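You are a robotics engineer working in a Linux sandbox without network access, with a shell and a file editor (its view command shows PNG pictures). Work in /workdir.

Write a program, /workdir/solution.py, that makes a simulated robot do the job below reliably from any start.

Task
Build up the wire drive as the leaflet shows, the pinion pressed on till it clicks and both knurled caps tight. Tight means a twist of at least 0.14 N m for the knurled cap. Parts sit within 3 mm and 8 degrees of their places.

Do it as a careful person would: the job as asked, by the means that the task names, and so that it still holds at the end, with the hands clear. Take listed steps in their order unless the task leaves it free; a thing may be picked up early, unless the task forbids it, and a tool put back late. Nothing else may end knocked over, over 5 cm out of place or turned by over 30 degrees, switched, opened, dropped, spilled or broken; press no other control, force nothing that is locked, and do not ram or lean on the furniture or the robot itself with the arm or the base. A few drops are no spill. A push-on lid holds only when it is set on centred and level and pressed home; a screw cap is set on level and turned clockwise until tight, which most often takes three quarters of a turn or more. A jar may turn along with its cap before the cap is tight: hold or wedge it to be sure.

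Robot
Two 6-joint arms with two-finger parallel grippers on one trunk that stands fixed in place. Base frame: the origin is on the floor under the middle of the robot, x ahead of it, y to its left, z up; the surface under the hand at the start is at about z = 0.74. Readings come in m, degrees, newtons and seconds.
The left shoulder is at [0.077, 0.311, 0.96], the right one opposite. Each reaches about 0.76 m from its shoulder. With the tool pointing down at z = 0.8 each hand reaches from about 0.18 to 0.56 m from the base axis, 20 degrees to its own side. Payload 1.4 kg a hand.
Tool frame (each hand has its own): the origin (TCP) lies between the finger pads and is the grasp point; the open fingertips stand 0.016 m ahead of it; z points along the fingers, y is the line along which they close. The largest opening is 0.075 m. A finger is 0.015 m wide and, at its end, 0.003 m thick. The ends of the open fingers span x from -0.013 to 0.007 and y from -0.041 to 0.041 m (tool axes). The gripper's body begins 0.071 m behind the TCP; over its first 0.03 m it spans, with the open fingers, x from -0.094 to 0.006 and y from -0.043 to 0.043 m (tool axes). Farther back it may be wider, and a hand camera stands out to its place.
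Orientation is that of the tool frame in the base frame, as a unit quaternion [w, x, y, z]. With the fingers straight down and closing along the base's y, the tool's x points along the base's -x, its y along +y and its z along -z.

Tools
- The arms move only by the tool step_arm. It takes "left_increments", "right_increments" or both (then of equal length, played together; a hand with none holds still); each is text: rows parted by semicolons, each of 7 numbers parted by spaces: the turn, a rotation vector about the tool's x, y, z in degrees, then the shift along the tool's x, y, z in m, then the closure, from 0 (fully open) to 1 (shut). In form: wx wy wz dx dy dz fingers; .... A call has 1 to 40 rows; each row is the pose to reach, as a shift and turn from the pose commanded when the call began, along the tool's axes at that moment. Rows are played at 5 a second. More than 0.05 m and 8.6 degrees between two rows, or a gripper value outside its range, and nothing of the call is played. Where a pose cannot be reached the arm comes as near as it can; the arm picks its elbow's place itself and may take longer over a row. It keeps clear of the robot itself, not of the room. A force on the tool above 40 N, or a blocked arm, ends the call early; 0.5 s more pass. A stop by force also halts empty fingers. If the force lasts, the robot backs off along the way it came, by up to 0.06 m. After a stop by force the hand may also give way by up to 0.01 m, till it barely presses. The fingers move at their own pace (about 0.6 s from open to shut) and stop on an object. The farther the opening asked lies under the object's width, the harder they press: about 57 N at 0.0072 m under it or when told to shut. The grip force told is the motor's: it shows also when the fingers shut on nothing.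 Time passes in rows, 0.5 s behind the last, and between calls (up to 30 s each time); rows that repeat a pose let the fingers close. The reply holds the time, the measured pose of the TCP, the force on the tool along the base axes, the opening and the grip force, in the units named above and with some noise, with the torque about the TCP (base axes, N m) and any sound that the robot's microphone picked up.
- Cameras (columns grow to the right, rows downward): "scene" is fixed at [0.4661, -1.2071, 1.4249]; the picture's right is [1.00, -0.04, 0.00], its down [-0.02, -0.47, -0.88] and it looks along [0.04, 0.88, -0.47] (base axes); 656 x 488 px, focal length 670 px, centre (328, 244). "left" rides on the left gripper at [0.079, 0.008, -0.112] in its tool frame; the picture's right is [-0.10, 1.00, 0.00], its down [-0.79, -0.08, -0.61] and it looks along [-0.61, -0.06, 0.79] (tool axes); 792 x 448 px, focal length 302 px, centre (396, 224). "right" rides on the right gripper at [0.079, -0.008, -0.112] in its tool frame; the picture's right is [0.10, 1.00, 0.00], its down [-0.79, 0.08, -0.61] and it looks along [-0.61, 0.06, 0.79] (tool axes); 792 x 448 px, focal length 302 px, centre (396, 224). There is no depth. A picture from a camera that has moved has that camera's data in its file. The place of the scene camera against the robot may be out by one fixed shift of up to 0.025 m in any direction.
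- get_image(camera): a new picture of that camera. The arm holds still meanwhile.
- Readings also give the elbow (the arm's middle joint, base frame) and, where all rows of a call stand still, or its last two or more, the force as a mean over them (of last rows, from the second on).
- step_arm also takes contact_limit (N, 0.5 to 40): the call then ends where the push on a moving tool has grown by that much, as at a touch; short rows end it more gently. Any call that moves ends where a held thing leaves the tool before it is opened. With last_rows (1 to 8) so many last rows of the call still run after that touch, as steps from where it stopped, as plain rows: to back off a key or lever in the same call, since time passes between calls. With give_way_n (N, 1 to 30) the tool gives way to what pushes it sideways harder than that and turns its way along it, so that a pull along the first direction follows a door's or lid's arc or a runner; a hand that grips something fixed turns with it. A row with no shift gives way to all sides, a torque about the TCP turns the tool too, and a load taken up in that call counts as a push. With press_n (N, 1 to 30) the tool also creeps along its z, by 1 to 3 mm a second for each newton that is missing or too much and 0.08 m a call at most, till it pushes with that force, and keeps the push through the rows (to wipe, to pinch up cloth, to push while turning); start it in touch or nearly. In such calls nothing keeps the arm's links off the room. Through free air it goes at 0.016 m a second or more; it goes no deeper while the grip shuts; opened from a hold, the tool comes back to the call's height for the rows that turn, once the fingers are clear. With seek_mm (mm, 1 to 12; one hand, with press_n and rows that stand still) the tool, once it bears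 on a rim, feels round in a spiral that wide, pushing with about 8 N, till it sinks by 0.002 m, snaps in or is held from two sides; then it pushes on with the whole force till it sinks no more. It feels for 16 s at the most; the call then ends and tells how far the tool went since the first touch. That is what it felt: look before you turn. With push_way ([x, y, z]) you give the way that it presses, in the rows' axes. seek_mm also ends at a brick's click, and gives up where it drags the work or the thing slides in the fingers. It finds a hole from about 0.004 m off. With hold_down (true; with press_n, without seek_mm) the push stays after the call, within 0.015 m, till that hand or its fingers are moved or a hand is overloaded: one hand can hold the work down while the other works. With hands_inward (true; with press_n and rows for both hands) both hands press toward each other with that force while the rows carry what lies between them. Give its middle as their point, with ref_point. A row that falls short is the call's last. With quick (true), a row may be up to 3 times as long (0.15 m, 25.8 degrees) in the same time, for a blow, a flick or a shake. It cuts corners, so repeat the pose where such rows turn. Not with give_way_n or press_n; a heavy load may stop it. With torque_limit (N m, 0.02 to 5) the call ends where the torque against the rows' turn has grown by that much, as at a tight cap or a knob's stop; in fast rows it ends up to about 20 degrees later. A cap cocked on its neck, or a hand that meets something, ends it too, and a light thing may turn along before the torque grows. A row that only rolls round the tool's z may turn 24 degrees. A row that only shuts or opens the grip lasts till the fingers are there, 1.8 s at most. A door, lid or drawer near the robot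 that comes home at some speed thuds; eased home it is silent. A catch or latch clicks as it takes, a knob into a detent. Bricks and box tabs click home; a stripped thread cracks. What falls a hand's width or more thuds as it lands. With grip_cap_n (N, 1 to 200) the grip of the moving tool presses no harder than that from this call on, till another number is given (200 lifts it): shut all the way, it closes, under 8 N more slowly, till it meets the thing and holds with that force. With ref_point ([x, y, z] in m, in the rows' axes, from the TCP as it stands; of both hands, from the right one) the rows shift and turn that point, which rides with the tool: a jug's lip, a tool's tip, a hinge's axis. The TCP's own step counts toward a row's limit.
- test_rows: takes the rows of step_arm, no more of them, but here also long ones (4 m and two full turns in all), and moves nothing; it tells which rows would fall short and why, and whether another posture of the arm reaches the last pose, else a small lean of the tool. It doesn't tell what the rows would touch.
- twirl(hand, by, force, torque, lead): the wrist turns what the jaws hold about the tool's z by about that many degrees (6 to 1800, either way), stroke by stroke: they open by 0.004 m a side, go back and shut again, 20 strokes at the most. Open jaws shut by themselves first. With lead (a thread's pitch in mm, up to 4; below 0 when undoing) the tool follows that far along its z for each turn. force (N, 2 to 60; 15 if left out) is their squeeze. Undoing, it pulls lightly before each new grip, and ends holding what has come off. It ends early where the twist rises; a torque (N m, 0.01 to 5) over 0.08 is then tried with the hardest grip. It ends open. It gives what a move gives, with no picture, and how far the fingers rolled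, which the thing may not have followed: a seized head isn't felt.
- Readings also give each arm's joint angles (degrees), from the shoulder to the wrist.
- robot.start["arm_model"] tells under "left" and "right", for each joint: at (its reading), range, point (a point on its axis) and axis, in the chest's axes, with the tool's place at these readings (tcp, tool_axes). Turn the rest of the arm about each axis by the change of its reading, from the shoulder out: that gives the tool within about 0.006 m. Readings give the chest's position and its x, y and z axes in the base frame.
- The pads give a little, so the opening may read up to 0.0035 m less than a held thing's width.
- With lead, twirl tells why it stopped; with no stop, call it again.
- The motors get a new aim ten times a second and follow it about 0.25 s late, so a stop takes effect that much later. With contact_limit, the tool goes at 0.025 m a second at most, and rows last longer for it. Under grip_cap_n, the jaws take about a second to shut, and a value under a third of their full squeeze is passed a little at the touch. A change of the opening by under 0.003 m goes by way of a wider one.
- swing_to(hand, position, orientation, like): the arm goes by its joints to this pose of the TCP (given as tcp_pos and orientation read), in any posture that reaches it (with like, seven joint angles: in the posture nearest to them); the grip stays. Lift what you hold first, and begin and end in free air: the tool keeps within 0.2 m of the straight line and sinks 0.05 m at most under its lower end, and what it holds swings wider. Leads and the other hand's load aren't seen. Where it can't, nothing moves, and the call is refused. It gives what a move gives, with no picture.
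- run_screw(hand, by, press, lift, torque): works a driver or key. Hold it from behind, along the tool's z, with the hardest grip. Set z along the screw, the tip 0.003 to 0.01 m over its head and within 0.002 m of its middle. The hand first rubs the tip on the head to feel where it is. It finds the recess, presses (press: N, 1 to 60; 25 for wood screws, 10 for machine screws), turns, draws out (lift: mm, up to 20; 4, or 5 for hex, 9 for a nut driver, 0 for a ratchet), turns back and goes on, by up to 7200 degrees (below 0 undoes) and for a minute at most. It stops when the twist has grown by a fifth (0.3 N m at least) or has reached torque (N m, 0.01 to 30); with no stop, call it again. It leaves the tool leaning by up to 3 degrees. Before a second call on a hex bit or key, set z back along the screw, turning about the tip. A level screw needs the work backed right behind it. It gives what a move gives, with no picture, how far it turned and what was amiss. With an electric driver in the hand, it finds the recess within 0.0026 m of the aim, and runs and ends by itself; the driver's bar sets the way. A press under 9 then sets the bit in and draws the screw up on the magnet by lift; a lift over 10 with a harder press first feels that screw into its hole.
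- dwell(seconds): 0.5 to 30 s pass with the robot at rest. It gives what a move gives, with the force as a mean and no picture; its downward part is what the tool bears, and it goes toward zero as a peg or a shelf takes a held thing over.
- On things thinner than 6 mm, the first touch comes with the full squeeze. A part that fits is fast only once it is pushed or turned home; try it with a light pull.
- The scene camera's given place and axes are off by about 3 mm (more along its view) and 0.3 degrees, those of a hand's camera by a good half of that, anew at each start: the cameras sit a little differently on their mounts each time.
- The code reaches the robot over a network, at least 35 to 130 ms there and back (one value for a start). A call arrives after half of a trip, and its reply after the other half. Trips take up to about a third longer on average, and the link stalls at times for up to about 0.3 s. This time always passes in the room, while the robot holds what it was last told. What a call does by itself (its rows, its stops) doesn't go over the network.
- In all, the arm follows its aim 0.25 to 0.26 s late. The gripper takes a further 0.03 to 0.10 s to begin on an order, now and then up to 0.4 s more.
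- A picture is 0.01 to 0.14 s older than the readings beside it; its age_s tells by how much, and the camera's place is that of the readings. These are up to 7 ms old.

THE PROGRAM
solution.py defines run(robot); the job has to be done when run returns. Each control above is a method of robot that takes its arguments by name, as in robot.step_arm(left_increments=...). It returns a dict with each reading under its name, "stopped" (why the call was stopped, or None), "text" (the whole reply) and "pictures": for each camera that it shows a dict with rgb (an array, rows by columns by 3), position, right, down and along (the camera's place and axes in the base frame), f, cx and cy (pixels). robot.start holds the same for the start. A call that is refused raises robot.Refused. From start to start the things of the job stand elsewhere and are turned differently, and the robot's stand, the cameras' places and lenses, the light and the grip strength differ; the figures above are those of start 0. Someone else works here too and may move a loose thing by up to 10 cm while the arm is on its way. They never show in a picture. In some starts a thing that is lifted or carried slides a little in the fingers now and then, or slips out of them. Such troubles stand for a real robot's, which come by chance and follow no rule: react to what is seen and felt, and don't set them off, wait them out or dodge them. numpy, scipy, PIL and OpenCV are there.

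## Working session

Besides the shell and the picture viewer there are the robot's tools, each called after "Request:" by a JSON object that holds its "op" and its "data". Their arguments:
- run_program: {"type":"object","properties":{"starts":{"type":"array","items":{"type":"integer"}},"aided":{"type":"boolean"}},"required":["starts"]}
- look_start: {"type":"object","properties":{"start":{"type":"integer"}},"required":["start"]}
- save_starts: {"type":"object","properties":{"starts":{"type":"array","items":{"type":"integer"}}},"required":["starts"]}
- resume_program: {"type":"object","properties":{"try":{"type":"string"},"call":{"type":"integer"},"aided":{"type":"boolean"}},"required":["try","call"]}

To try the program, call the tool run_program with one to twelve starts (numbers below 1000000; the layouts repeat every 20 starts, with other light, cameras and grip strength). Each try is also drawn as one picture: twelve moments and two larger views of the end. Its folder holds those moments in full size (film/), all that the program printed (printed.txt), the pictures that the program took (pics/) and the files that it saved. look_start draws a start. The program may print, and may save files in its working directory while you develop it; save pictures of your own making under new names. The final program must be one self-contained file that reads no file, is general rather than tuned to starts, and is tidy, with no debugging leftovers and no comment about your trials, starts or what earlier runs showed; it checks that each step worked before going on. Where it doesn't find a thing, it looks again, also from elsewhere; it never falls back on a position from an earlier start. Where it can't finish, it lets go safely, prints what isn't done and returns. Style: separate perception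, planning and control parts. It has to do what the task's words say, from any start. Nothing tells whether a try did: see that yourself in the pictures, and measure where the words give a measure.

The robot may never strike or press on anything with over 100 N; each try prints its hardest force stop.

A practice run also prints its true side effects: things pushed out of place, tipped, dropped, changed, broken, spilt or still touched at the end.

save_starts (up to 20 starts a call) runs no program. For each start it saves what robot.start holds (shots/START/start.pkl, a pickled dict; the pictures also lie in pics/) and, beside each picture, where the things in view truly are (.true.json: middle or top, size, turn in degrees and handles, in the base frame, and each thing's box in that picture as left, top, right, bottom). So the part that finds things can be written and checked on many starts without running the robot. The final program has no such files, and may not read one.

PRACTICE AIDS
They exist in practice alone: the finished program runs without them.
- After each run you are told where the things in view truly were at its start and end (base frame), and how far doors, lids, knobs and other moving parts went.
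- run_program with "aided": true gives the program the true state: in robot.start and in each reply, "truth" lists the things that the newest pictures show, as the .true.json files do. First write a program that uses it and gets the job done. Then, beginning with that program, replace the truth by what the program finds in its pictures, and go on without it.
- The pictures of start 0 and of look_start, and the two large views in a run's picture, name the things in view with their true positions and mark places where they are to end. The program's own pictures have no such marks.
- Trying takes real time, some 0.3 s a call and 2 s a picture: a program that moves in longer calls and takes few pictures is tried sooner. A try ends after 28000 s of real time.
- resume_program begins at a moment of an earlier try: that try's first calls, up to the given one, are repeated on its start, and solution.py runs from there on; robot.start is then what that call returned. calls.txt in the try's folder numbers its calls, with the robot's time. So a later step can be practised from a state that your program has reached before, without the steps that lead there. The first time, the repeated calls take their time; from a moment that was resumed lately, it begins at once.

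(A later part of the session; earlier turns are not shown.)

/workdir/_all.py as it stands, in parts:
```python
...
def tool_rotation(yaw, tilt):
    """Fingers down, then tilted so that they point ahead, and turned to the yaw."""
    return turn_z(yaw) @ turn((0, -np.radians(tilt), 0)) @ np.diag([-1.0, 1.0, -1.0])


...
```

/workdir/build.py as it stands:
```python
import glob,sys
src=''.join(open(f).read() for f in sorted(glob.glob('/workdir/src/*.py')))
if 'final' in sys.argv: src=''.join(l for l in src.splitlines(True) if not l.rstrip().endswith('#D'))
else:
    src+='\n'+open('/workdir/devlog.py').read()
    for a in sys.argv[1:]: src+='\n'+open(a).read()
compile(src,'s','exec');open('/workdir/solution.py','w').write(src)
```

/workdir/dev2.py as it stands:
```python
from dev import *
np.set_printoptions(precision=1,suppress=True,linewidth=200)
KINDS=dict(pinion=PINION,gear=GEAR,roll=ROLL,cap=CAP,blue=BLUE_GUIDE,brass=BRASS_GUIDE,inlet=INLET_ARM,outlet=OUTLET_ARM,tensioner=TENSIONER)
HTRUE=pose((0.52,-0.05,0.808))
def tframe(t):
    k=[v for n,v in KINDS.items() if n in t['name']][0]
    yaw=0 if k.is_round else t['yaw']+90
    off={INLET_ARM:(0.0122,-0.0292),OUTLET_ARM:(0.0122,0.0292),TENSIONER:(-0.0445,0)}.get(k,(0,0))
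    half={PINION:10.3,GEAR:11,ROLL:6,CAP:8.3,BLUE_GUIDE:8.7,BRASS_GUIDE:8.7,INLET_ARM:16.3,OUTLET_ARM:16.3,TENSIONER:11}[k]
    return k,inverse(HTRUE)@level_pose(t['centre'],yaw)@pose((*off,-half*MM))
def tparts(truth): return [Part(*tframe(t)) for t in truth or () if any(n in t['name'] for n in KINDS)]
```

```bash
cd /workdir; cat src/j_work.py; cat kv.py lg.sh tq.py
```

```text
# ----------------------------------------------------------------------------
# Control: picking parts up, setting them down and fitting them
# ----------------------------------------------------------------------------

class Fitter:
    LOOK_DISTANCE = 45 * MM
    # Where to aim, in mm from a seat, at each try to get a part onto it.
    AIMS = ((0, 0), (0, 0), (-1.3, 0), (1.3, 0), (0, 1.3), (0, -1.3), (-2.5, 0), (2.5, 0))
    # The squeezes in N to run a cap down, to tighten it and to carry a part.
    LIGHT_GRIP, FIRM_GRIP, FULL_GRIP = 18, 40, 200
    # The twists in N m, with the joints' friction, that end a stroke and that a tight cap must stand.
    STROKE_TWIST, TIGHT_TWIST = 0.22, 0.34

    def __init__(self, rig, surveyor):
        self.rig, self.surveyor, self.scene, self.planner = rig, surveyor, rig.scene, rig.planner

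    def approach(self, part, move):
        """Brings the hand to where it sees the part closely, and looks."""
        hand, tool = self.rig.hands[move.side], move.source @ move.grip.tool
        hand.opening = self.planner.opening(tool, move.grip.hold, self.rig.terrain(part))
        self.rig.travel(hand, backed_off(tool, self.LOOK_DISTANCE))
        self.surveyor.locate(hand, part, 5, look_around=not part.is_stray)
        source = part.kind.spun_like(part.frame, move.source)
        if np.isinf(self.planner.costs(move.side, source[None], [move.grip], part.rise, self.rig.terrain(part))):
            raise Trouble("the grip does not suit the part as it lies")

    def pick(self, part, move):
        hand, hold = self.rig.hands[move.side], move.grip.hold

        def source():
            return part.kind.spun_like(part.frame, move.source)

        hand.opening = self.planner.opening(source() @ move.grip.tool, hold, self.rig.terrain(part))
        hand.line(backed_off(source() @ move.grip.tool, 22 * MM))
        self.surveyor.locate(hand, part, 2)
        target = source() @ move.grip.tool
        if not (hand.reach(backed_off(target, 14 * MM), target, pace=4 * MM, onward=True, contact_limit=15)
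                and hand.grasp(hold.width, self.FULL_GRIP)):
            self.scene.loose.remove(part)
            self.withdraw(hand)
            raise BadMove("the fingers missed the part")
        self.scene.loose.remove(part)
        part.frame = source()
        hand.load, hand.hold, hand.held = part, hold, inverse(hand.tool) @ part.frame
        hand.held[1, 3] = inverse(move.grip.tool)[1, 3]
        self.surveyor.measure_load(hand, lifted=False)
        lifted = raised(hand.tool, part.rise)
        if not hand.line(lifted, pace=5 * MM, contact_limit=25) and distance_between(hand.tool, lifted)[0] > 9 * MM:
            self.scene.loose.append(self.release(hand))
            raise Trouble("the part does not come free")

    def draw_out(self, part):
        """Slides a part along the bench with the shut fingers, to where it may be gripped."""
        shove = self.planner.shove(part, self.rig.terrain(part))
        if not shove:
            self.scene.loose.remove(part)
            raise Hopeless("no grip suits the part")
        side, tool, pull = shove
        log('HOOK', part.kind.name, side, mm(part.frame[:3, 3]), mm(pull), clock()) #D
        hand = self.rig.hands[side]
        hand.opening = 1 * MM
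        self.rig.travel(hand, shifted(raised(tool, 25 * MM), pull / 2))
        self.surveyor.observe(hand)
        hand.line(raised(tool, 12 * MM), pace=4 * MM)
        self.surveyor.observe(hand)
        pressed = raised(tool, -6 * MM)
        hand.line(pressed, shifted(pressed, pull), pace=2.5 * MM, contact_limit=20)
        part.frame, part.score = shifted(part.frame, (hand.tool - tool)[:3, 3] * (0.85, 0.85, 0)), 0.25
        if part.is_stray:
            self.scene.loose.remove(part)
        hand.rise(25 * MM, pace=4 * MM)

    def withdraw(self, hand):
        hand.line(backed_off(hand.tool, 8 * MM), backed_off(hand.tool, 32 * MM), pace=6 * MM)

    def release(self, hand):
        """Lets go of the load and draws back. Returns the part, with the pose it was left in."""
        hand.relax()
        part, hand.load = hand.load, None
        part.frame = hand.tool @ hand.held
        hand.set_opening(self.planner.opening(hand.tool, hand.hold, self.rig.terrain()))
        self.withdraw(hand)
        return part

    def put_down(self, hand, frame):
        """Sets the load down on the bench, or a guide in its holder. A stray part has to be looked for
        anew, since it may topple."""
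        kind = hand.load.kind
        stays = kind.is_laid_out(frame) and not hand.load.is_stray
        if stays and kind.rest:
            self.lower(hand, frame)
        else:
            self.rig.travel(hand, raised(frame, HOVER) @ inverse(hand.held))
            self.surveyor.measure_load(hand)
            hand.correction = np.eye(4)
            hand.carry(raised(frame, 5 * MM), raised(frame, -3 * MM), pace=3 * MM, contact_limit=12)
        part = self.release(hand)
        part.frame = slid_to(frame, part.frame)
        if stays:
            self.scene.loose.append(part)

    def align(self, hand, aim):
        """Brings the load to just over its pin or slot."""
        entry = hand.load.kind.entry
        for _ in range(2):
            hand.carry(raised(aim, entry + 9 * MM), raised(aim, entry + 4.5 * MM), pace=3 * MM)
            self.surveyor.measure_load(hand)
            if lean_of(hand.load_frame) < 2:
                break
        for height in (4, 3.3, 2.6):
            log('  aligned', mmd(aim, hand.load_frame)) #D
            if np.linalg.norm((hand.load_frame - aim)[:2, 3]) < 0.8 * MM:
                break
            hand.carry(raised(aim, entry + height * MM), onward=True)

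    def lower(self, hand, seat):
        """Gets the load down its pin or into its slot, trying around the place if it lands on a rim.
        A pinion or a cap is only set on."""
        kind = hand.load.kind
        self.rig.travel(hand, raised(seat, kind.entry + HOVER) @ inverse(hand.held))
        self.surveyor.measure_load(hand)
        for offset in self.AIMS:
            aim = shifted(seat, np.r_[offset, 0] * MM)
            self.align(hand, aim)
            depth = (4 if kind is CAP else 5.5) * MM
            hand.carry(raised(aim, kind.entry - depth), pace=2 * MM, onward=True, contact_limit=14)
            self.surveyor.measure_load(hand)
            log('  entered', mmd(seat, hand.load_frame)) #D
            if kind is CAP:
                if hand.has_load_at(raised(seat, THREAD_LENGTH)):
                    return
            elif (hand.load_frame - seat)[2, 3] < kind.entry - 2.5 * MM:
                if kind is PINION:
                    return
                hand.carry(raised(seat, -2 * MM), pace=3 * MM, contact_limit=15)
                log('  down', mmd(seat, hand.load_frame)) #D
                if (hand.load_frame - seat)[2, 3] < 3.5 * MM:
                    return
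            hand.rise(6 * MM, pace=3 * MM)
        raise BadMove("the part does not go onto its seat")

    def press_home(self, hand, seat):
        """Presses harder step by step till the load clicks."""
        for depth in (2, 5, 8, 11, 14):
            hand.carry(raised(seat, -depth * MM), pace=2 * MM, contact_limit=30)
            if hand.heard("snap", "click"):
                return
        raise Trouble("the pinion did not click home")

    def fit(self, hand, seat):
        kind = hand.load.kind
        self.lower(hand, kind.swung(seat))
        if kind is PINION:
            self.press_home(hand, seat)
        if kind.swing:
            hand.carry(raised(kind.swung(seat, -1), 0.5 * MM), turn_pace=1.5)
        part = self.release(hand)
        part.frame = raised(seat, THREAD_LENGTH * (kind is CAP))
        if kind is not PINION:
            self.confirm(hand, part)
        self.scene.fitted.append(part)

    def confirm(self, hand, part, leeway=(0.0, 0.0)):
        """Looks, and if need be looks again from farther back, whether a part sits where it should,
        within this leeway in height; returns its pose. If it does not, it counts as loose again."""
        for again in (False, True):
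            if again:
                with contextlib.suppress(NoPath):
                    self.rig.travel(hand, backed_off(hand.tool, 25 * MM))
            fit = self.surveyor.inspect(hand, part, part.frame)
            allowed = raised(part.frame, np.clip((fit.frame - part.frame)[2, 3], *leeway))
            length, angle = distance_between(allowed, part.kind.spun_like(fit.frame, allowed))
            if fit.score > 0.4 and length < 2.5 * MM and angle < 5:
                return allowed
        if fit.score > 0.4:
            part.frame = fit.frame
            self.scene.loose.append(part)
        raise Trouble("the part does not sit right")

    def tighten(self, cap, seat):
        """Screws a cap down, stroke by stroke, till it stands a firm twist."""
        stroke = self.planner.stroke(seat, self.rig.terrain(cap))
        if not stroke:
            raise Trouble("no grip suits the cap")
        side, start, sweep = stroke
        log('STROKE', side, sweep, clock()) #D
        hand, width = self.rig.hands[side], CAP.holds[0].width
        hand.opening = width + STROKE_PLAY
        self.rig.travel(hand, backed_off(raised(start, THREAD_LENGTH), 25 * MM))
        self.scene.fitted.remove(cap)
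        cap.frame = self.confirm(hand, cap, (seat - cap.frame)[2, 3] + np.array([0, THREAD_LENGTH]))
        self.scene.fitted.append(cap)
        height = (cap.frame - seat)[2, 3]

        def arc(angle):
            now = -yaw_of(hand.tool @ inverse(start))
            angles = np.linspace(now, angle, 2 + int(abs(angle - now) / 6))[1:]
            return [turned_about(raised(start, height - 0.5 * MM), seat[:3, 3], turn_z(-a)) for a in angles]

        def stands_twist():
            for angle in range(18, min(sweep, 70), 6):
                hand.line(*arc(angle), turn_pace=3)
                if hand.torque[2] > self.TIGHT_TWIST:
                    return True
            return False

        resists = is_tight = False
        for count in range(int(1.3 * 360 * THREAD_LENGTH / THREAD_PITCH / sweep) + 3):
            hand.anchor()
            back = arc(0)
            guard = {} if count else {"contact_limit": 15}
            if not (hand.reach(*back, back[-1], back[-1], closely=False, pace=4 * MM, turn_pace=7, **guard)
                    and hand.grasp(width, self.FIRM_GRIP if resists else self.LIGHT_GRIP)):
                break
            if resists:
                is_tight, resists = stands_twist(), False
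            else:
                resists = not hand.line(*arc(sweep), turn_pace=7, torque_limit=self.STROKE_TWIST)
                height = max(0.0, height - THREAD_PITCH * sweep / 360)
            hand.set_opening(width + STROKE_PLAY)
            if is_tight:
                break
        self.withdraw(hand)
        cap.frame = raised(seat, height)
        if not is_tight or distance_between(seat, self.surveyor.inspect(hand, cap, cap.frame).frame)[0] > 2.5 * MM:
            raise Trouble("the cap is not tight")


"""kv.py run n n n ... [-o overlay] [-f full] [-c x,y,z crop at point] : contact sheet of kept pictures"""
from dev2 import *
import _all
_all.log=lambda *a:None;_all.mm=lambda v:np.round(np.asarray(v)*1e3,1);_all.mmd=lambda a,b:'';_all.keep=lambda *a:None;_all.truly=lambda *a:'';_all.truly_any=lambda *a:'';_all.clock=lambda:''
mm=_all.mm
def mmd(a,b):
    s=np.r_[b[:3,3]-a[:3,3],turn_vector(b@inverse(a))];return '[%.1f %.1f %.1f|%.1f %.1f %.1f]'%(*s[:3]*1e3,*np.degrees(s[3:]))
KN={k.name:k for k,_ in STEPS}
def kload(run,n):
    d=pickle.load(open(glob.glob(f'/workdir/runs/{run}')[0]+f'/k{int(n):03d}.pkl','rb'))
    d['picture']['rgb']=cv2.imdecode(d['picture']['rgb'],cv2.IMREAD_COLOR);return d
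def kscene(d):
    S=Scene();S.loose=[Part(KN[n],f,s) for n,f,s in d['loose']];S.fitted=[Part(KN[n],f) for n,f in d['fitted']];S.holders={KN[n]:f for n,f in d['holders'].items()};return S
def kview(d,things=()):
    T=d['tool'];return View(d['picture'],T@d['mount'],[(s,f,1.2*MM) for s,f in fingers_at(T,d['gap'])+[(PALM,T)]+list(things)])
if __name__=='__main__':
    a=sys.argv[1:];over='-o' in a;full='-f' in a;at=[np.array(eval(x[2:]))*MM for x in a if x.startswith('-c')];sc=([int(x[2:]) for x in a if x.startswith('-s')]+[3])[0]
    a=[x for x in a if x[0]!='-'];ims=[];run=None
    for x in a:
        if '_' in x: run=x;continue
        d=kload(run,x);v=kview(d)
        items=[]
        if over:
            items=[t for t in kscene(d).things() if t[0] is not HOLDER]
            if d['load']: items.append((KN[d['load']].shape,d['tool']@d['held']))
        if full: im=draw(v,items,1)
        else:
            im=draw(v,items,sc);c=v.project(at[0] if at else apply(d['tool'],[0,0,0.018]));cx,cy=int((792-c[0])*sc),int((448-c[1])*sc)
            im=np.pad(im,((240,240),(320,320),(0,0)));cx=np.clip(cx,0,792*sc);cy=np.clip(cy,0,448*sc);im=im[cy+30:cy+450,cx+40:cx+600].copy()
        ims.append(label(im,f'{run} {x}'))
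    sheet(ims,min(2 if full else 3,len(ims)),'/workdir/v/a.png')
for d in "$@"; do echo "== $d"; grep -E "^(TROUBLE|HOOK|END|EXAMINE|DROPAT|Traceback)|^STEP.*(leans [1-9]|leans 0 [1-9]|-68\. *\] cost)" runs/$d/log.txt | sed 's/ call [0-9]* t=\([0-9]*\) cpu=[0-9]*/ t\1/' | cut -c1-200; done
import sys,re,glob
for d in sorted(glob.glob('/workdir/runs/%s*'%sys.argv[1])):
    L=open(d+'/log.txt').read().split('\n');out=[];hear=re.findall(r'heard: (\w+)',' '.join(L))
    for i,l in enumerate(L):
        if "'grip_cap_n': 40" in l:
            ts=[]
            for m in L[i:]:
                g=re.search(r'T \[(.*?)\] gap ([\d.]+)',m)
                if g:
                    if float(g[2])>30: break
                    ts.append(int(float(g[1].split()[2])))
            out.append(ts)
    print(d[-8:],hear,out)
```

```bash
cd /workdir; export OMP_NUM_THREADS=1 OPENBLAS_NUM_THREADS=1; ulimit -v 2500000; ./lg.sh 043_start140; timeout 500 python kv.py 043_start140 22 32 46 47 55 56 -f; ls runs/043_start140 | head -100; cat runs/043_start140/printed.txt | tail
```

```text
== 043_start140
TROUBLE the part slipped out of the fingers t89
EXAMINE pinion [82.3 82.8 15.5] 3 [-4, -25] [75.8 82.9 18.4] lean 143.4  t116
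EXAMINE pinion [133.1 266.6 -53.9] 3 [33, -7, -8, 26, 31, 8] [126.2 251.6 -58.7] lean 42.9  t148
EXAMINE pinion [201.3  26.9 -52.4] 1 [] t168
EXAMINE pinion [-40.7 -93.   17.9] 3 [-36, -30] [ -14.5 -126.6   12.6] lean 111.2  t189
EXAMINE pinion [241.4 -81.7 -53.3] 1 [17, 9] [ 258.2 -115.2  -53.7] lean 92.7  t203
EXAMINE pinion [ 261.4 -114.3  -54.1] 0 [] t208
EXAMINE pinion [ 70.9 124.9  13.5] 3 [-14] [87.2 99.7 16.8] lean 40.9  t233
EXAMINE pinion [-66.8  11.6  23.1] 3 [-38, -43] [-57.9  53.2  11.3] lean 126.2  t256
EXAMINE pinion [ 258.6 -129.4  -49.5] 0 [] t264
EXAMINE pinion [ 241.2 -115.5  -51.7] 1 [18, 11] [ 254.6 -115.7  -51.1] lean 89.1  t276
EXAMINE pinion [119.1 251.2 -52.6] 3 [6, 13, 1, -17, -27] [133.8 263.5 -56.6] lean 87.4  t303
EXAMINE pinion [-54.   69.5   5.1] 3 [-41, -24] [-65.8  19.6  15.4] lean 133.2  t329
EXAMINE pinion [123.6 254.5 -52.2] 3 [11, -3, 3, -9, -21] [123.5 251.9 -55.2] lean 41.1  t352
EXAMINE pinion [153.5 160.7 -43. ] 3 [16, 27, -2, 4, -34] [163.4 145.6 -56.8] lean 43.2  t372
TROUBLE the part was not found t372
EXAMINE pinion [126.5 272.  -53.1] 3 [25, -3, 33, 11, 35] [137.3 210.7 -56.5] lean 41.9  t390
EXAMINE pinion [132.  264.6 -52.8] 3 [12, -23, 6, 30, -11, -35] [133.1 256.1 -65.1] lean 45.0  t409
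EXAMINE pinion [204.6  36.  -55.9] 1 [10] [192.9  -3.4 -54.8] lean 143.5  t427
EXAMINE pinion [-40.3 -93.   17.2] 3 [-28] [-46.2 -37.4  14.6] lean 68.8  t447
EXAMINE pinion [242.1 -81.7 -53.6] 1 [11, 4] [ 241.1 -111.9  -51.7] lean 35.7  t460
EXAMINE pinion [ 262.  -114.5  -53.8] 0 [] t464
EXAMINE pinion [ 80.4 100.2  13.1] 3 [-14, -24] [73.  89.  17.7] lean 143.9  t489
EXAMINE pinion [ -39.7 -100.4   16.6] 3 [-25, -28] [-44.9 -37.4  11.9] lean 69.3  t514
EXAMINE pinion [ 262.9 -112.5  -52.4] 0 [] t522
EXAMINE pinion [ 270.  -119.2  -58.9] 0 [] t527
EXAMINE pinion [119.  251.1 -52.1] 3 [-7, 14, 13, -18, -10, -20] [123.  252.6 -54.8] lean 39.7  t555
EXAMINE pinion [178.7 108.5 -57. ] 1 [22, 18] [160.  146.2 -53.8] lean 43.2  t567
EXAMINE pinion [-50.4  74.7   5.6] 3 [-22] [-62.1  24.7  16.2] lean 130.5  t585
EXAMINE pinion [154.9 160.2 -49.9] 3 [6, 6, 23, 20, -20, -35] [178.8 119.6 -61.5] lean 41.7  t609
EXAMINE pinion [213.3   4.  -49.5] 1 [10] [202.5   7.3 -48.2] lean 40.0  t629
TROUBLE the part was not found t629
EXAMINE pinion [ 269.5 -108.9  -58.9] 0 [] t633
EXAMINE pinion [162.  143.6 -51.7] 3 [8, -6, 18, -22, -5] [175.9 119.  -60. ] lean 42.1  t660
EXAMINE pinion [120.4 247.6 -51.4] 3 [-12, 16, 9, 10, -11, -41] [123.3 252.8 -55.2] lean 39.5  t694
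EXAMINE pinion [143.3 196.2 -52.5] 3 [11, 8, 21, 16, -46] [155.  129.1 -46. ] lean 40.3  t721
EXAMINE pinion [-50.8  73.2   6.5] 3 [-53, -45] [-59.3  24.1   9.3] lean 131.9  t742
EXAMINE pinion [123.7 254.3 -51.8] 3 [15, -19, -5, 26, -13, -39] [129.1 253.9 -60.7] lean 43.0  t765
EXAMINE pinion [166.9 141.9 -52.7] 2 [27, 31, 2, 3] [164.8 142.6 -56.2] lean 41.0  t780
STEP pinion left hold 0 0 75 leans 41 20 yaws -19 60 from [158.7 140.5 -63.6] to [-80. 200. -63.] cost 168 t780
TROUBLE the fingers missed the part t793
END t799
calls.txt
film
film.png
k001.pkl
k002.pkl
k003.pkl
k004.pkl
k005.pkl
k006.pkl
k007.pkl
k008.pkl
k009.pkl
k010.pkl
k011.pkl
k012.pkl
k013.pkl
k014.pkl
k015.pkl
k016.pkl
k017.pkl
k018.pkl
k019.pkl
k020.pkl
k021.pkl
k022.pkl
k023.pkl
k024.pkl
k025.pkl
k026.pkl
k027.pkl
k028.pkl
k029.pkl
k030.pkl
k031.pkl
k032.pkl
k033.pkl
k034.pkl
k035.pkl
k036.pkl
k037.pkl
k038.pkl
k039.pkl
k040.pkl
k041.pkl
k042.pkl
k043.pkl
k044.pkl
k045.pkl
k046.pkl
k047.pkl
k048.pkl
k049.pkl
k050.pkl
k051.pkl
k052.pkl
k053.pkl
k054.pkl
k055.pkl
k056.pkl
k057.pkl
k058.pkl
k059.pkl
k060.pkl
k061.pkl
k062.pkl
k063.pkl
k064.pkl
k065.pkl
k066.pkl
k067.pkl
k068.pkl
k069.pkl
k070.pkl
k071.pkl
k072.pkl
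k073.pkl
k074.pkl
k075.pkl
k076.pkl
k077.pkl
k078.pkl
k079.pkl
k080.pkl
k081.pkl
k082.pkl
k083.pkl
k084.pkl
k085.pkl
k086.pkl
k087.pkl
k088.pkl
k089.pkl
k090.pkl
k091.pkl
k092.pkl
k093.pkl
k094.pkl
k095.pkl
k096.pkl
k097.pkl
Not done: to fit: pinion, drive gear, drive gear, feed roll, feed roll, blue wire guide, brass wire guide, knurled cap, knurled cap, inlet pressure arm, outlet pressure arm, tensioner, tensioner (the fingers missed the part)
```

View /workdir/v/a.png

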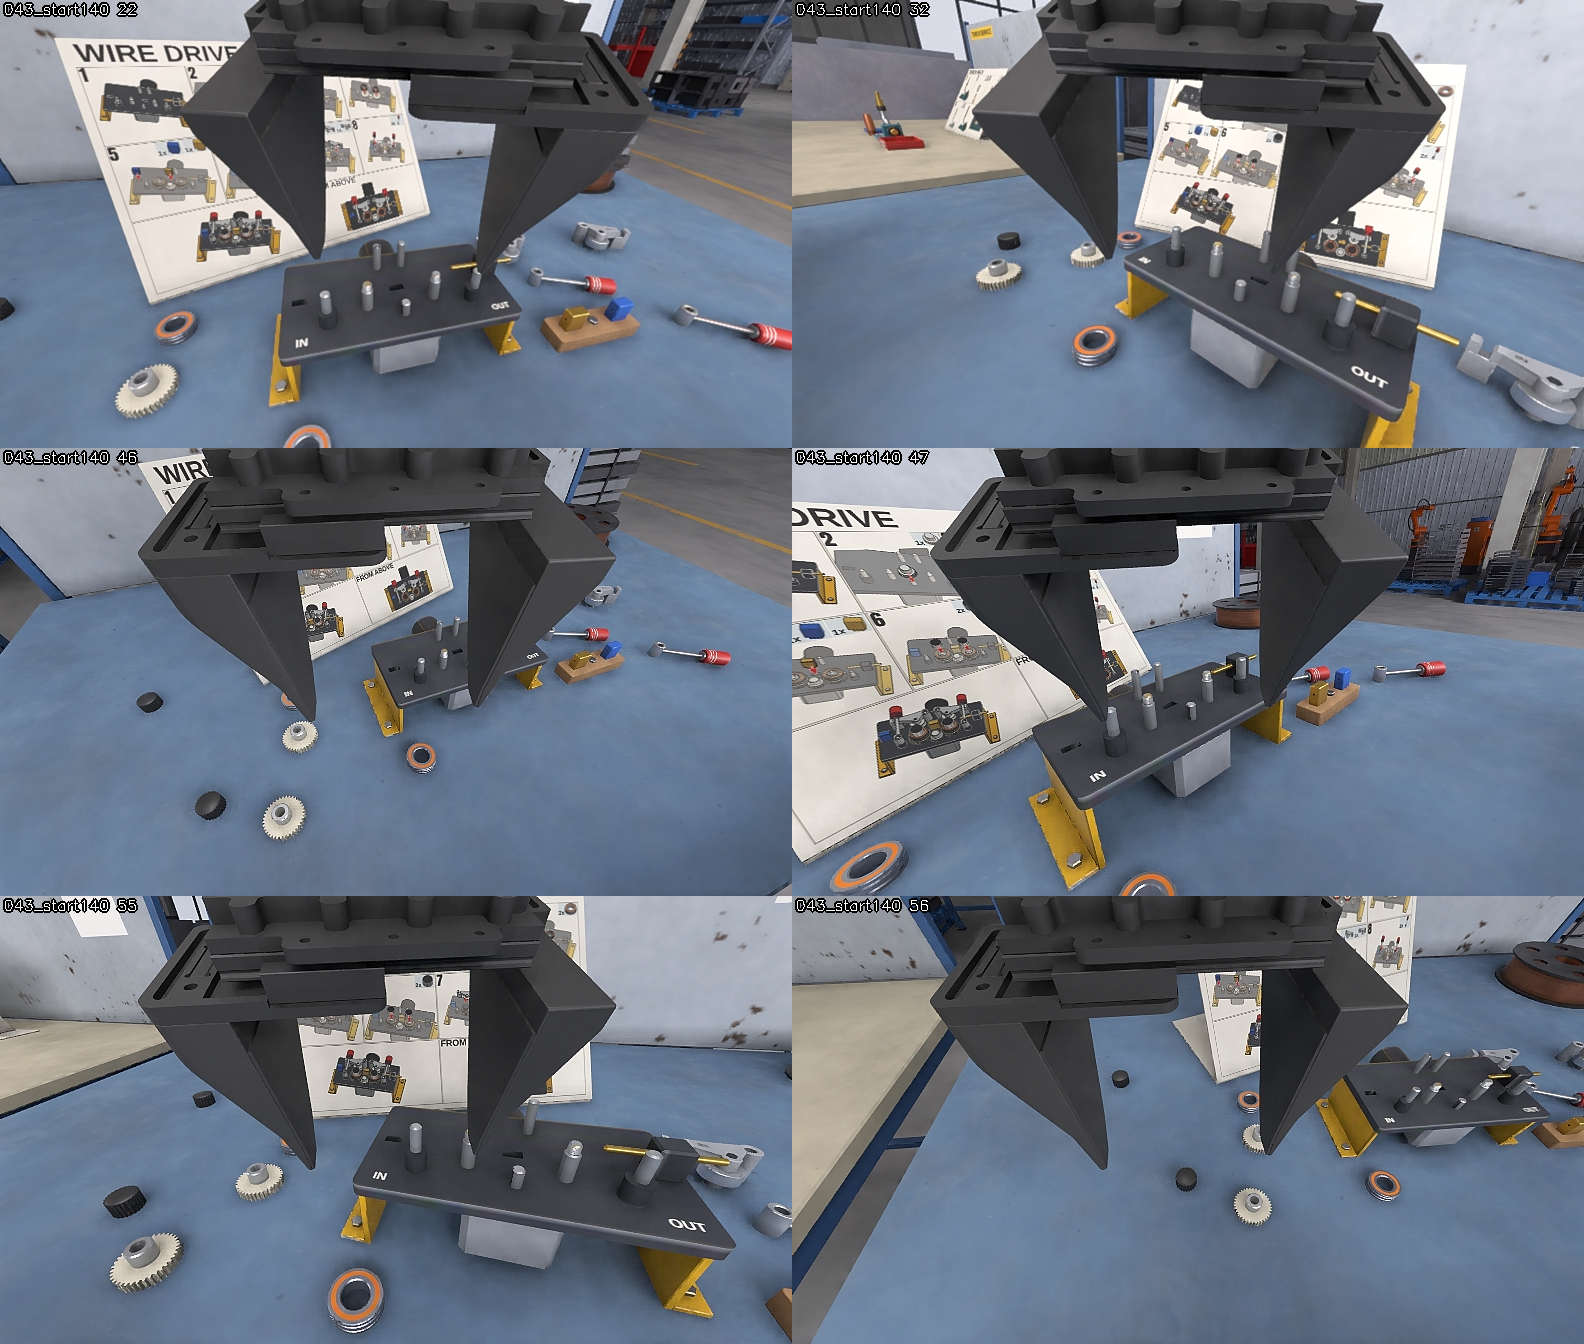

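```bash
cd /workdir; grep -n -B6 -A3 "slipped out" runs/043_start140/log.txt | cut -c1-220; cat devlog.py; cat exp_drop.py | head -40
```

```text
89-    r rows 1 {'grip_cap_n': 200} miss [ 0.2 -0.6  1.2] F [-1.3 -2.2  0.6] T [ 3.  0. -1.] gap 16.8 
90-  housing 0.85 127 [1.3 0.6 -0.2|0.3 0.5 0.1]
91-  pic 17 call 39 t=85 cpu=22
92-  held 63 0.62 [0.1 0.3 0.7|0.1 0.1 -0.0] 0.63  
93-    r rows 3 {'contact_limit': 25} miss [-0.9 -1.4 -3.9] F [-0.4 -0.3 -1.4] T [-2. -6.  0.] gap 16.8 
94-    r rows 13  miss [-4.3 11.7 18.2] F [-3.2 -2.2 -1.2] T [-1. -3.  0.] gap 0.0 heard: thud ## stopped in row 12 (right hand): the held thing left the tool; the commanded pose is now the measured one
95:TROUBLE the part slipped out of the fingers call 41 t=89 cpu=22
96-    r rows 1  miss [-1.5 -0.4 -2.1] F [-2.1 -1.  -0.7] T [ 5.  0. -4.] gap 8.0 
97-    r rows 6  miss [ 0.1  0.4 -3.1] F [0.9 1.4 0.8] T [ 4. -8. -2.] gap 8.0 
98-    r swing 1  miss [ 0.4  0.6 -1.1] F [-0.3 -0.8 -0.7] T [ 1. -4. -2.] gap 8.0 
import pickle,os,time,copy
_n=[0];_t0=time.process_time();_now=[0];_calls=[0]
np.set_printoptions(precision=1,suppress=True,linewidth=200)
def log(*a):
    with open('log.txt','a') as f: print(*a,file=f)
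def clock(): return 'call %d t=%.0f cpu=%.0f'%(_calls[0],_now[0],time.process_time()-_t0)
def mm(v): return np.round(np.asarray(v)*1e3,1)
def mmd(a,b):
    if a is None:return ''
    s=np.r_[b[:3,3]-a[:3,3],turn_vector(b@inverse(a))];return '[%.1f %.1f %.1f|%.1f %.1f %.1f]'%(*s[:3]*1e3,*np.degrees(s[3:]))
def extra(h):
    t=' ## '.join(l for l in h.text.split('\n') if "joints allow" not in l and not l.startswith(('time_s','left_','right_','chest','truth','stops so far')))
    return t.replace('the force on the tool changed by as much as was asked','LIMIT').replace('; the commanded pose now lies on the row\'s line, as far along as the tool got','')[:300]
_rig=[None];_ri=Rig.__init__
def _init(s,r): _rig[0]=s;_ri(s,r)
Rig.__init__=_init
def keep(hand,picture,scene):
    _n[0]+=1;log('  pic',_n[0],clock())
    st=dict(calibration=hand.calibration,loose=[(p.kind.name,p.frame,p.score) for p in scene.loose],fitted=[(p.kind.name,p.frame) for p in scene.fitted],holders={k.name:f for k,f in scene.holders.items()})
    pic={**picture,'rgb':cv2.imencode('.png',np.asarray(picture['rgb']))[1]}
    pickle.dump(dict(picture=pic,side=hand.side,tool=hand.tool,mount=hand.mount,gap=hand.gap,angles=hand.angles,held=hand.held,load=hand.load and hand.load.kind.name,truth=_truth[0],call=_calls[0],
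      hands={s:{k:getattr(h,k) for k in ('command','is_anchored','mount','stated_mount','opening','fingers_found')} for s,h in _rig[0].hands.items()},correction=hand.correction,opening=hand.opening,hold=hand.load and (hand.load.kind.holds+hand.load.kind.spare_holds).index(hand.hold),cal={k:v for k,v in hand.calibration.__dict__.items() if k!='chains'},
      **{k:v for k,v in st.items() if k!='calibration'}),open('k%03d.pkl'%_n[0],'wb'))
class Spy:
    def __init__(s,r):
        s.r=r;s.start=r.start;s.Refused=r.Refused;_truth[0]=r.start.get('truth');pickle.dump(dict(r.start),open('start.pkl','wb'))
    def __getattr__(s,n):
        def call(**k):
            out=getattr(s.r,n)(**k);_calls[0]+=1;_now[0]=out.get('time_s',_now[0])
            if out.get('truth') is not None and n=='get_image': _truth[0]=out['truth']
            return out
        return call
_truth=[None];_run=run
def run(robot):
    try: return _run(Spy(robot))
    except BaseException:
        import traceback;log(traceback.format_exc());print(traceback.format_exc()[-400:])
    finally: log('END',clock())
def truly(kind,frame):
    """true offset of the nearest part of this kind from the frame"""
    best=''
    key={'drive gear':'gear','inlet pressure arm':'inlet','outlet pressure arm':'outlet'}.get(kind.name,kind.name);d0=1
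    half={PINION:10.3,GEAR:11,ROLL:6,CAP:8.3,BLUE_GUIDE:8.7,BRASS_GUIDE:8.7,INLET_ARM:16.3,OUTLET_ARM:16.3,TENSIONER:11}[kind]*MM
    for t in _truth[0] or ():
        if key in t['name']:
            yaw=0 if kind.is_round else wrap(t['yaw']+90)
            off={INLET_ARM:(0.0122,-0.0292,0),OUTLET_ARM:(0.0122,0.0292,0),TENSIONER:(-0.0445,0,0)}.get(kind,(0,0,0))
            p=np.array(t['centre'])+turn_z(yaw)@off-(0.52,-0.05,0.808+half)-frame[:3,3]
            if np.linalg.norm(p[:2])<d0: d0=np.linalg.norm(p[:2]);best='TRUE %s yaw %.0f tilt %s'%(mm(p),wrap(t['yaw']+90),t.get('tilt'))
    return best

def truly_any(kind,frame):
    key={'drive gear':'gear'}.get(kind.name,kind.name)
    ts=[(np.array(t['centre'])-(0.52,-0.05,0.808)-apply(frame,kind.shape.middle),t.get('tilt')) for t in _truth[0] or () if key in t['name']]
    return 'TRUE %s tilt %s'%min(((mm(a),b) for a,b in ts),key=lambda t:np.linalg.norm(t[0])) if ts else ''
import random
def truths(kind):
    key={'drive gear':'gear','inlet pressure arm':'inlet','outlet pressure arm':'outlet'}.get(kind.name,kind.name)
    return [t for t in _truth[0] or () if key in t['name']]
def _run(robot):
    job=Job(robot);job.surveyor.survey();rig=job.rig;rnd=random.Random(int(abs(robot.start['left_tcp_pos'][0])*1e6)+len(str(robot.start['truth'])))
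    for kind,position in STEPS:
      try:
        seat=pose(np.array(position)*MM)
        if not job.scene.loose_of(kind): continue
        part,move=job.plan(kind,seat)
        if not move: job.scene.fitted.append(part);job.scene.loose.remove(part);continue
        hand=rig.hands[move.side]
        job.fitter.approach(part,move);job.fitter.pick(part,move)
        src=hand.load_frame[:3,3]
        play=hand.play;k=rnd.randint(5,10)
        def cut(readings,**o):
            hand.play=play
            n=min(k,len(readings)-3);closure=[1]*n+[np.clip(1-(hand.hold.width+8*MM)/FULL_OPENING,0,1)]*3
            path=[hand.command]+readings[:n+3]
            steps=[step_between(hand.command,r) for r in path[1:]]
            rows=";".join(" ".join(f"{v:.5f}" for v in (*np.degrees(s[3:]),*s[:3],c)) for s,c in zip(steps,closure))
            hand.load=None;hand.opening=hand.hold.width+8*MM
            log('DROPAT',kind.name,'row',n,'of',len(readings),mm(apply(inverse(rig.calibration.housing),path[n+1][:3,3])))
            return hand.send(robot.step_arm,path,**{hand.side+'_increments':rows})
        hand.play=cut
        rig.travel(hand,raised(move.target,kind.entry+HOVER)@inverse(hand.held))
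        hand.opening=FULL_OPENING
        here=hand.tool
        for lookout in (None,0,1,2):
            if lookout is None: hand.line(raised(hand.tool,25*MM))
            else:
                ts=truths(kind)
                at=min((np.array(t['centre'])-(0.52,-0.05,0.808) for t in ts),key=lambda p:np.linalg.norm((p-here[:3,3])[:2])) if ts else here[:3,3]*(1,1,0)+(0,0,BENCH)
                cands=[]
                for tries in range(60):
                    R=tool_rotation(rnd.uniform(-70,70),rnd.uniform(-10,25));cam=R@hand.mount[:3,:3]
                    ray=cam@unit((0,rnd.uniform(-0.45,-0.1),1));P=at-ray*(0.17,0.24,0.3)[lookout]-R@hand.mount[:3,3]
                    T=pose(P,R)
                    if rig.planner.postures(hand.side,[T])[1][0]>5 and rig.terrain().clearance(T[None],hand.cloud())[0]>0.012 and P[2]>at[2]+0.05: break
```

```bash
cd /workdir; cat src/h_hand.py
```

```text
# ----------------------------------------------------------------------------
# Control: the arms with their grippers and cameras
# ----------------------------------------------------------------------------

class Trouble(Exception):
    """Something did not go as planned. Its `weight` tells how many attempts it uses up."""

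    weight = 1


class BadMove(Trouble):
    """A move failed that may well fail again if it is made in the same way."""


class NoPath(BadMove):
    """The hand cannot get to a place."""


class Hopeless(Trouble):
    """A part shows from nowhere, or lies where the hands cannot get at it."""

    weight = 4


def camera_pose(picture):
    axes = np.transpose([picture["right"], picture["down"], picture["along"]])
    return pose(picture["position"], Rotation.from_matrix(axes).as_matrix())


class Hand:
    """`reading` and `command` are the tool's poses as the robot has them; `tool` is its true pose in
    the housing's frame, with the `correction` from the last picture. `held` is the pose of the
    `load` in the tool's frame."""

    ROW_TURN, MOST_ROWS = 7.5, 40

    def __init__(self, robot, side, calibration):
        self.robot, self.side, self.calibration = robot, side, calibration
        self.chain = calibration.chains[side]
        self.opening, self.load, self.hold, self.held, self.partner = FULL_OPENING, None, None, None, None
        self.note(robot.start)
        self.command, self.is_anchored, self.correction = self.reading, False, np.eye(4)
        picture = robot.start["pictures"][side]
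        self.stated_mount = self.mount = inverse(self.reading) @ camera_pose(picture)
        self.fingers_found = False
        self.find_fingers(picture)

    def note(self, reply):
        w, x, y, z = reply[self.side + "_orientation"]
        self.angles = np.radians(reply[self.side + "_joint angles"])[Chain.USED]
        self.note_pose(pose(reply[self.side + "_tcp_pos"], Rotation.from_quat([x, y, z, w]).as_matrix()))
        self.force = np.array(reply[self.side + "_force"]) #D
        self.gap, self.torque = reply[self.side + "_finger_gap"], reply[self.side + "_wrist_torque"]
        self.stopped, self.text = reply["stopped"], reply["text"]

    def note_pose(self, reading):
        self.reading = reading
        self.angles = self.chain.solve([reading], self.angles)[0][0]

    @property
    def tool(self):
        return self.correction @ self.calibration.tools(self.side, self.angles)

    @property
    def load_frame(self):
        return self.tool @ self.held

    def has_load_at(self, frame):
        """Whether the load is seen at this place; the camera judges direction better than distance."""
        offset, ray = (self.load_frame - frame)[:3, 3], unit((frame - self.tool @ self.mount)[:3, 3])
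        return np.linalg.norm(np.cross(offset, ray)) < 0.9 * MM and abs(offset @ ray) < 3.2 * MM

    def burden(self):
        """What the hand holds, as a list of (shape, pose)."""
        return [(self.load.kind.shape, self.load_frame)] if self.load else []

    def cloud(self):
        carried_along = [apply(self.held, self.load.kind.shape.cloud)] if self.load else []
        return np.vstack([hand_cloud(max(self.gap, self.opening))] + carried_along)

    def find_fingers(self, picture):
        """Corrects the camera's place on the gripper by where the fingers show in its picture."""
        doubt = carried(spread(1.5, 0.05), inverse(self.stated_mount))
        fit = search_shape(View(picture, self.stated_mount), finger_pair(self.gap), [np.eye(4)], doubt)
        log('fingers %.2f' % fit.score, mmd(np.eye(4), fit.frame)) #D
        if fit.score > 0.7:
            self.mount, self.fingers_found = inverse(fit.frame) @ self.stated_mount, True

    def photograph(self):
        picture = self.robot.get_image(camera=self.side)["pictures"][self.side]
        self.note_pose(camera_pose(picture) @ inverse(self.stated_mount))
        if not self.fingers_found and self.opening == FULL_OPENING:
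            self.find_fingers(picture)
        return picture

    def view_of(self, picture, things=(), tool=None):
        """A picture of this hand's camera, with the hand and these (shape, pose) as its screens."""
        tool = self.tool if tool is None else tool
        screens = fingers_at(tool, self.gap) + [(PALM, tool)] + list(things)
        return View(picture, tool @ self.mount, [(shape, frame, 1.2 * MM) for shape, frame in screens])

    def send(self, control, path, **arguments):
        """Calls a control that leads the commanded pose along the path; tells whether it got to the end."""
        try:
            reply = control(**arguments)
        except self.robot.Refused as refusal:
            self.command, self.is_anchored = self.reading, False
            raise NoPath(f"the robot refused a move: {refusal}") from refusal
        self.note(reply)
        self.partner.note(reply)
        log('   ', self.side[0], 'rows' if 'hand' not in arguments else 'swing', len(path) - 1, {k: v for k, v in arguments.items() if np.ndim(v) == 0 and not isinstance(v, str)} or '', 'miss', mm(self.reading[:3, 3] - path[-1][:3, 3]), 'F', self.force, 'T', np.array(self.torque) * 100, 'gap %.1f' % (self.gap * 1e3), extra(self)) #D
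        if not self.stopped:
            self.command = path[-1]
        elif "row's line" in self.stopped:
            passed = [blend(a, b, share) for a, b in zip(path, path[1:]) for share in np.linspace(0, 1, 9)]
            self.command = min(passed, key=lambda frame: np.dot(distance_between(frame, self.reading), (1, MM)))
        else:
            self.command, self.partner.is_anchored = self.reading, False
        if self.stopped or distance_between(self.command, self.reading)[0] > 8 * MM:
            self.is_anchored = False
        if self.load and not self.opening and (self.gap < self.hold.width / 3 or "left the tool" in self.text):
            self.load = None
            raise Trouble("the part slipped out of the fingers")
        return not self.stopped

    def play(self, readings, **options):
        """Sends the arm through these poses, one a row, and tells whether it got to the end."""
        closure = np.clip(1 - self.opening / FULL_OPENING, 0, 1)
        for first in range(0, len(readings), self.MOST_ROWS):
            path = [self.command] + readings[first:first + self.MOST_ROWS]
            steps = [step_between(self.command, reading) for reading in path[1:]]
            rows = ";".join(" ".join(f"{v:.5f}" for v in (*np.degrees(s[3:]), *s[:3], closure)) for s in steps)
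            if not self.send(self.robot.step_arm, path, **{self.side + "_increments": rows}, **options):
                return False
        return True

    def anchor(self):
        """Rows are steps from the commanded pose, which no reading tells and a stop leaves in doubt.
        This sets it anew; the hand must be in free air."""
        if not self.is_anchored and self.chain.room(self.angles) > 10:
            x, y, z, w = Rotation.from_matrix(self.command[:3, :3]).as_quat()
            like = np.zeros(7)
            like[Chain.USED] = np.degrees(self.angles)
            self.is_anchored = True
            with contextlib.suppress(NoPath):
                self.send(self.robot.swing_to, [self.command] * 2, hand=self.side, like=like.tolist(),
                          position=self.command[:3, 3].tolist(), orientation=[w, x, y, z])

    def follow(self, postures, pace=35 * MM):
        """Moves through free air along straight lines in joint space, easing in and out."""
        self.anchor()
        corners = np.vstack([self.angles, postures])
        fine = np.vstack([np.linspace(a, b, 20, endpoint=False) for a, b in zip(corners, corners[1:])] + [corners[-1]])
        tools = self.chain.tool(fine)
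        moves = np.array([distance_between(a, b) for a, b in zip(tools, tools[1:])])
        progress = np.r_[0, np.cumsum(np.maximum(moves[:, 0] / pace, moves[:, 1] / self.ROW_TURN))]
        lengths = np.r_[0.4, np.ones(int(np.ceil(progress[-1]))), 0.45, 0.15, 0.0]
        marks = np.cumsum(lengths) / lengths.sum() * progress[-1]
        rows = self.chain.tool(np.transpose([np.interp(marks, progress, joint) for joint in fine.T]))
        if not self.play(list(rows)):
            raise BadMove("the arm met something on its way")
        self.anchor()
        if distance_between(rows[-1], self.reading)[0] > 14 * MM:
            self.command = self.reading
            raise NoPath("the arm fell short of its aim")

    def line(self, *targets, pace=8 * MM, turn_pace=5.0, onward=False, **options):
        """Moves the tool along straight lines through these true poses. Going `onward`, the way that
        it came, it will trail its command much as it does now, and aims off for that."""
        lead = onward * 0.8 * (self.command - self.reading)[:3, 3]
        postures, reached = self.calibration.readings_for(self.side, inverse(self.correction) @ targets, self.angles)
        if not reached.all():
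            raise BadMove("a pose is out of reach")
        corners, rows = [self.command] + [shifted(tool, lead) for tool in self.chain.tool(postures)], []
        for start, end in zip(corners, corners[1:]):
            count = 1 + int(np.max(np.divide(distance_between(start, end), (pace, turn_pace))))
            rows += [blend(start, end, (k + 1) / count) for k in range(count)]
        return self.play(rows, **options)

    def reach(self, *targets, closely=True, **options):
        """Like line, but makes up for ending a little off, and tells whether the tool got there."""
        self.line(*targets, **options)
        log('  at grip', mmd(targets[-1], self.tool)) #D
        for slack, onward in (((1.8 if closely else 3.0) * MM, True), (3.0 * MM, False)):
            if slack < distance_between(self.tool, targets[-1])[0] < 5.5 * MM:
                self.line(targets[-1], onward=onward, contact_limit=10)
                log('  at grip', mmd(targets[-1], self.tool)) #D
        return distance_between(self.tool, targets[-1])[0] < 3.5 * MM

    def carry(self, *frames, **options):
        """Moves the load along straight lines through these poses."""
        return self.line(*(frame @ inverse(self.held) for frame in frames), **options)

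    def rise(self, height, **options):
        """Moves straight up by this height, or by as much of it as is within reach."""
        for share in (1, 0.7, 0.4):
            with contextlib.suppress(BadMove):
                return self.line(raised(self.tool, share * height), **options)

    def relax(self):
        """Takes the strain out of the arm."""
        self.line(self.tool, pace=4 * MM)

    def set_opening(self, opening, **options):
        self.opening = opening
        self.play([self.command], **options)

    def grasp(self, width, force):
        """Shuts the fingers, and tells whether they hold something that wide; if not, opens them again."""
        opening = self.opening
        self.set_opening(0.0, grip_cap_n=force)
        if abs(self.gap + 1.3 * MM - width) < 2.5 * MM:
            return True
        self.set_opening(opening)
        return False

    def heard(self, *sounds):
        return any(sound in line for line in self.text.splitlines() if line.startswith("heard") for sound in sounds)


class Rig:
    """Both hands. One works at a time, while the other waits out of its way."""

    PARKING = ((0.25, 0.46, 1.0), 20, 0)

    def __init__(self, robot):
        self.calibration = Calibration({side: Chain(robot.start, side) for side in ("right", "left")})
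        self.hands = {side: Hand(robot, side, self.calibration) for side in self.calibration.chains}
        for hand, partner in itertools.permutations(self.hands.values()):
            hand.partner = partner
        self.scene, self.planner, self.active = Scene(), Planner(self.calibration), None

    def terrain(self, without=None):
        return Terrain(self.scene.things(without))

    def station(self, hand, position, yaw, tilt, midline=0.0):
        """A pose that is given in the base frame for the left hand, and mirrored for the right."""
        x, y, z = position
        if hand.side == "right":
            y, yaw = midline - y, -yaw
        return inverse(self.calibration.housing) @ pose((x, y, z), tool_rotation(yaw, tilt))

    def travel(self, hand, goal):
        if self.active is not hand:
            self.park()
        self.active, hand.correction = hand, np.eye(4)
        postures = self.planner.route(hand.side, hand.angles, goal, hand.cloud(), self.terrain())
        if postures is None:
            raise NoPath("there is no free path")
        hand.follow(postures)

    def park(self):
        if self.active:
            self.travel(self.active, self.station(self.active, *self.PARKING))
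        self.active = None
```

```bash
cd /workdir; cat > exp_low.py <<'EOF'
def _run(robot):
    def go(p,yaw,tilt):
        x,y,z,w=Rotation.from_matrix(tool_rotation(yaw,tilt)).as_quat()
        try: robot.swing_to(hand='right',position=list(p),orientation=[w,x,y,z])
        except robot.Refused as e: print('refused',e)
    robot.step_arm(right_increments='0 0 0 0 0 -0.03 0;0 0 0 0 0 -0.05 0')
    go((0.38,-0.05,0.93),0,30)
    for p,yaw,tilt in (((0.41,-0.10,0.85),15,50),((0.40,0.0,0.85),0,50)):
        go(p,yaw,tilt)
        r=robot.get_image(camera='right')
        print([(t['name'],t['centre']) for t in r['truth'] if 'pinion' in t['name']])
    r=robot.get_image(camera='scene')
    print([(t['name'],t['centre']) for t in r['truth'] if 'pinion' in t['name']])
EOF
python build.py exp_low.py; sed -n 40,46p runs/043_start140/calls.txt | cut -c1-150
```

```text
40 86.5 s step_arm
41 89.4 s step_arm
42 90.4 s step_arm
43 92.3 s step_arm
44 93.3 s swing_to
45 95.4 s step_arm
46 95.5 s get_image
```

Request:
{"op": "resume_program", "data": {"try": "043_start140", "call": 43, "aided": true}}

```text
start 140: the program ran to its end; ended at 97 s after 7 calls; force stops 0; side effects: none; picture: runs/044_start140/film.png
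truly, at the start (base frame, m): brass wire guide middle [0.49, -0.235, 0.766], turned -90.0 degrees; blue wire guide middle [0.49, -0.295, 0.766], turned -90.0 degrees; drive gear middle [0.429, 0.21, 0.751], turned -58.0 degrees; feed roll middle [0.441, 0.043, 0.746], turned -86.0 degrees; inlet pressure arm middle [0.632, -0.236, 0.756], turned -100.0 degrees; tensioner middle [0.452, -0.426, 0.751], turned 146.0 degrees; drive gear middle [0.525, 0.18, 0.751], turned -112.0 degrees; feed roll middle [0.592, 0.178, 0.746], turned -76.0 degrees; outlet pressure arm middle [0.625, -0.413, 0.756], turned -111.0 degrees; tensioner middle [0.556, -0.295, 0.751], turned 156.0 degrees; motor pinion middle [0.438, 0.101, 0.75], turned -95.0 degrees; knurled cap middle [0.47, 0.285, 0.748], turned -114.0 degrees; knurled cap middle [0.658, 0.375, 0.748], turned -64.0 degrees
truly, at the end (base frame, m): brass wire guide middle [0.49, -0.235, 0.766], turned -90.0 degrees; blue wire guide middle [0.49, -0.295, 0.766], turned -90.0 degrees; drive gear middle [0.429, 0.21, 0.751], turned -58.0 degrees; feed roll middle [0.44, 0.043, 0.746], turned -85.0 degrees; inlet pressure arm middle [0.632, -0.236, 0.756], turned -100.0 degrees; tensioner middle [0.452, -0.426, 0.751], turned 146.0 degrees; drive gear middle [0.525, 0.18, 0.751], turned -112.0 degrees; feed roll middle [0.592, 0.178, 0.746], turned -76.0 degrees; outlet pressure arm middle [0.625, -0.413, 0.756], turned -111.0 degrees; tensioner middle [0.556, -0.295, 0.751], turned 156.0 degrees; motor pinion middle [0.58, 0.011, 0.75], turned -135.0 degrees; knurled cap middle [0.47, 0.285, 0.748], turned -114.0 degrees; knurled cap middle [0.658, 0.375, 0.748], turned -64.0 degrees; leaflet middle [0.797, 0.052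, 0.873], turned -71.0 degrees
[('motor pinion', [0.58, 0.011, 0.75])]
[('motor pinion', [0.58, 0.011, 0.75])]
[('motor pinion', [0.58, 0.011, 0.75])]
```

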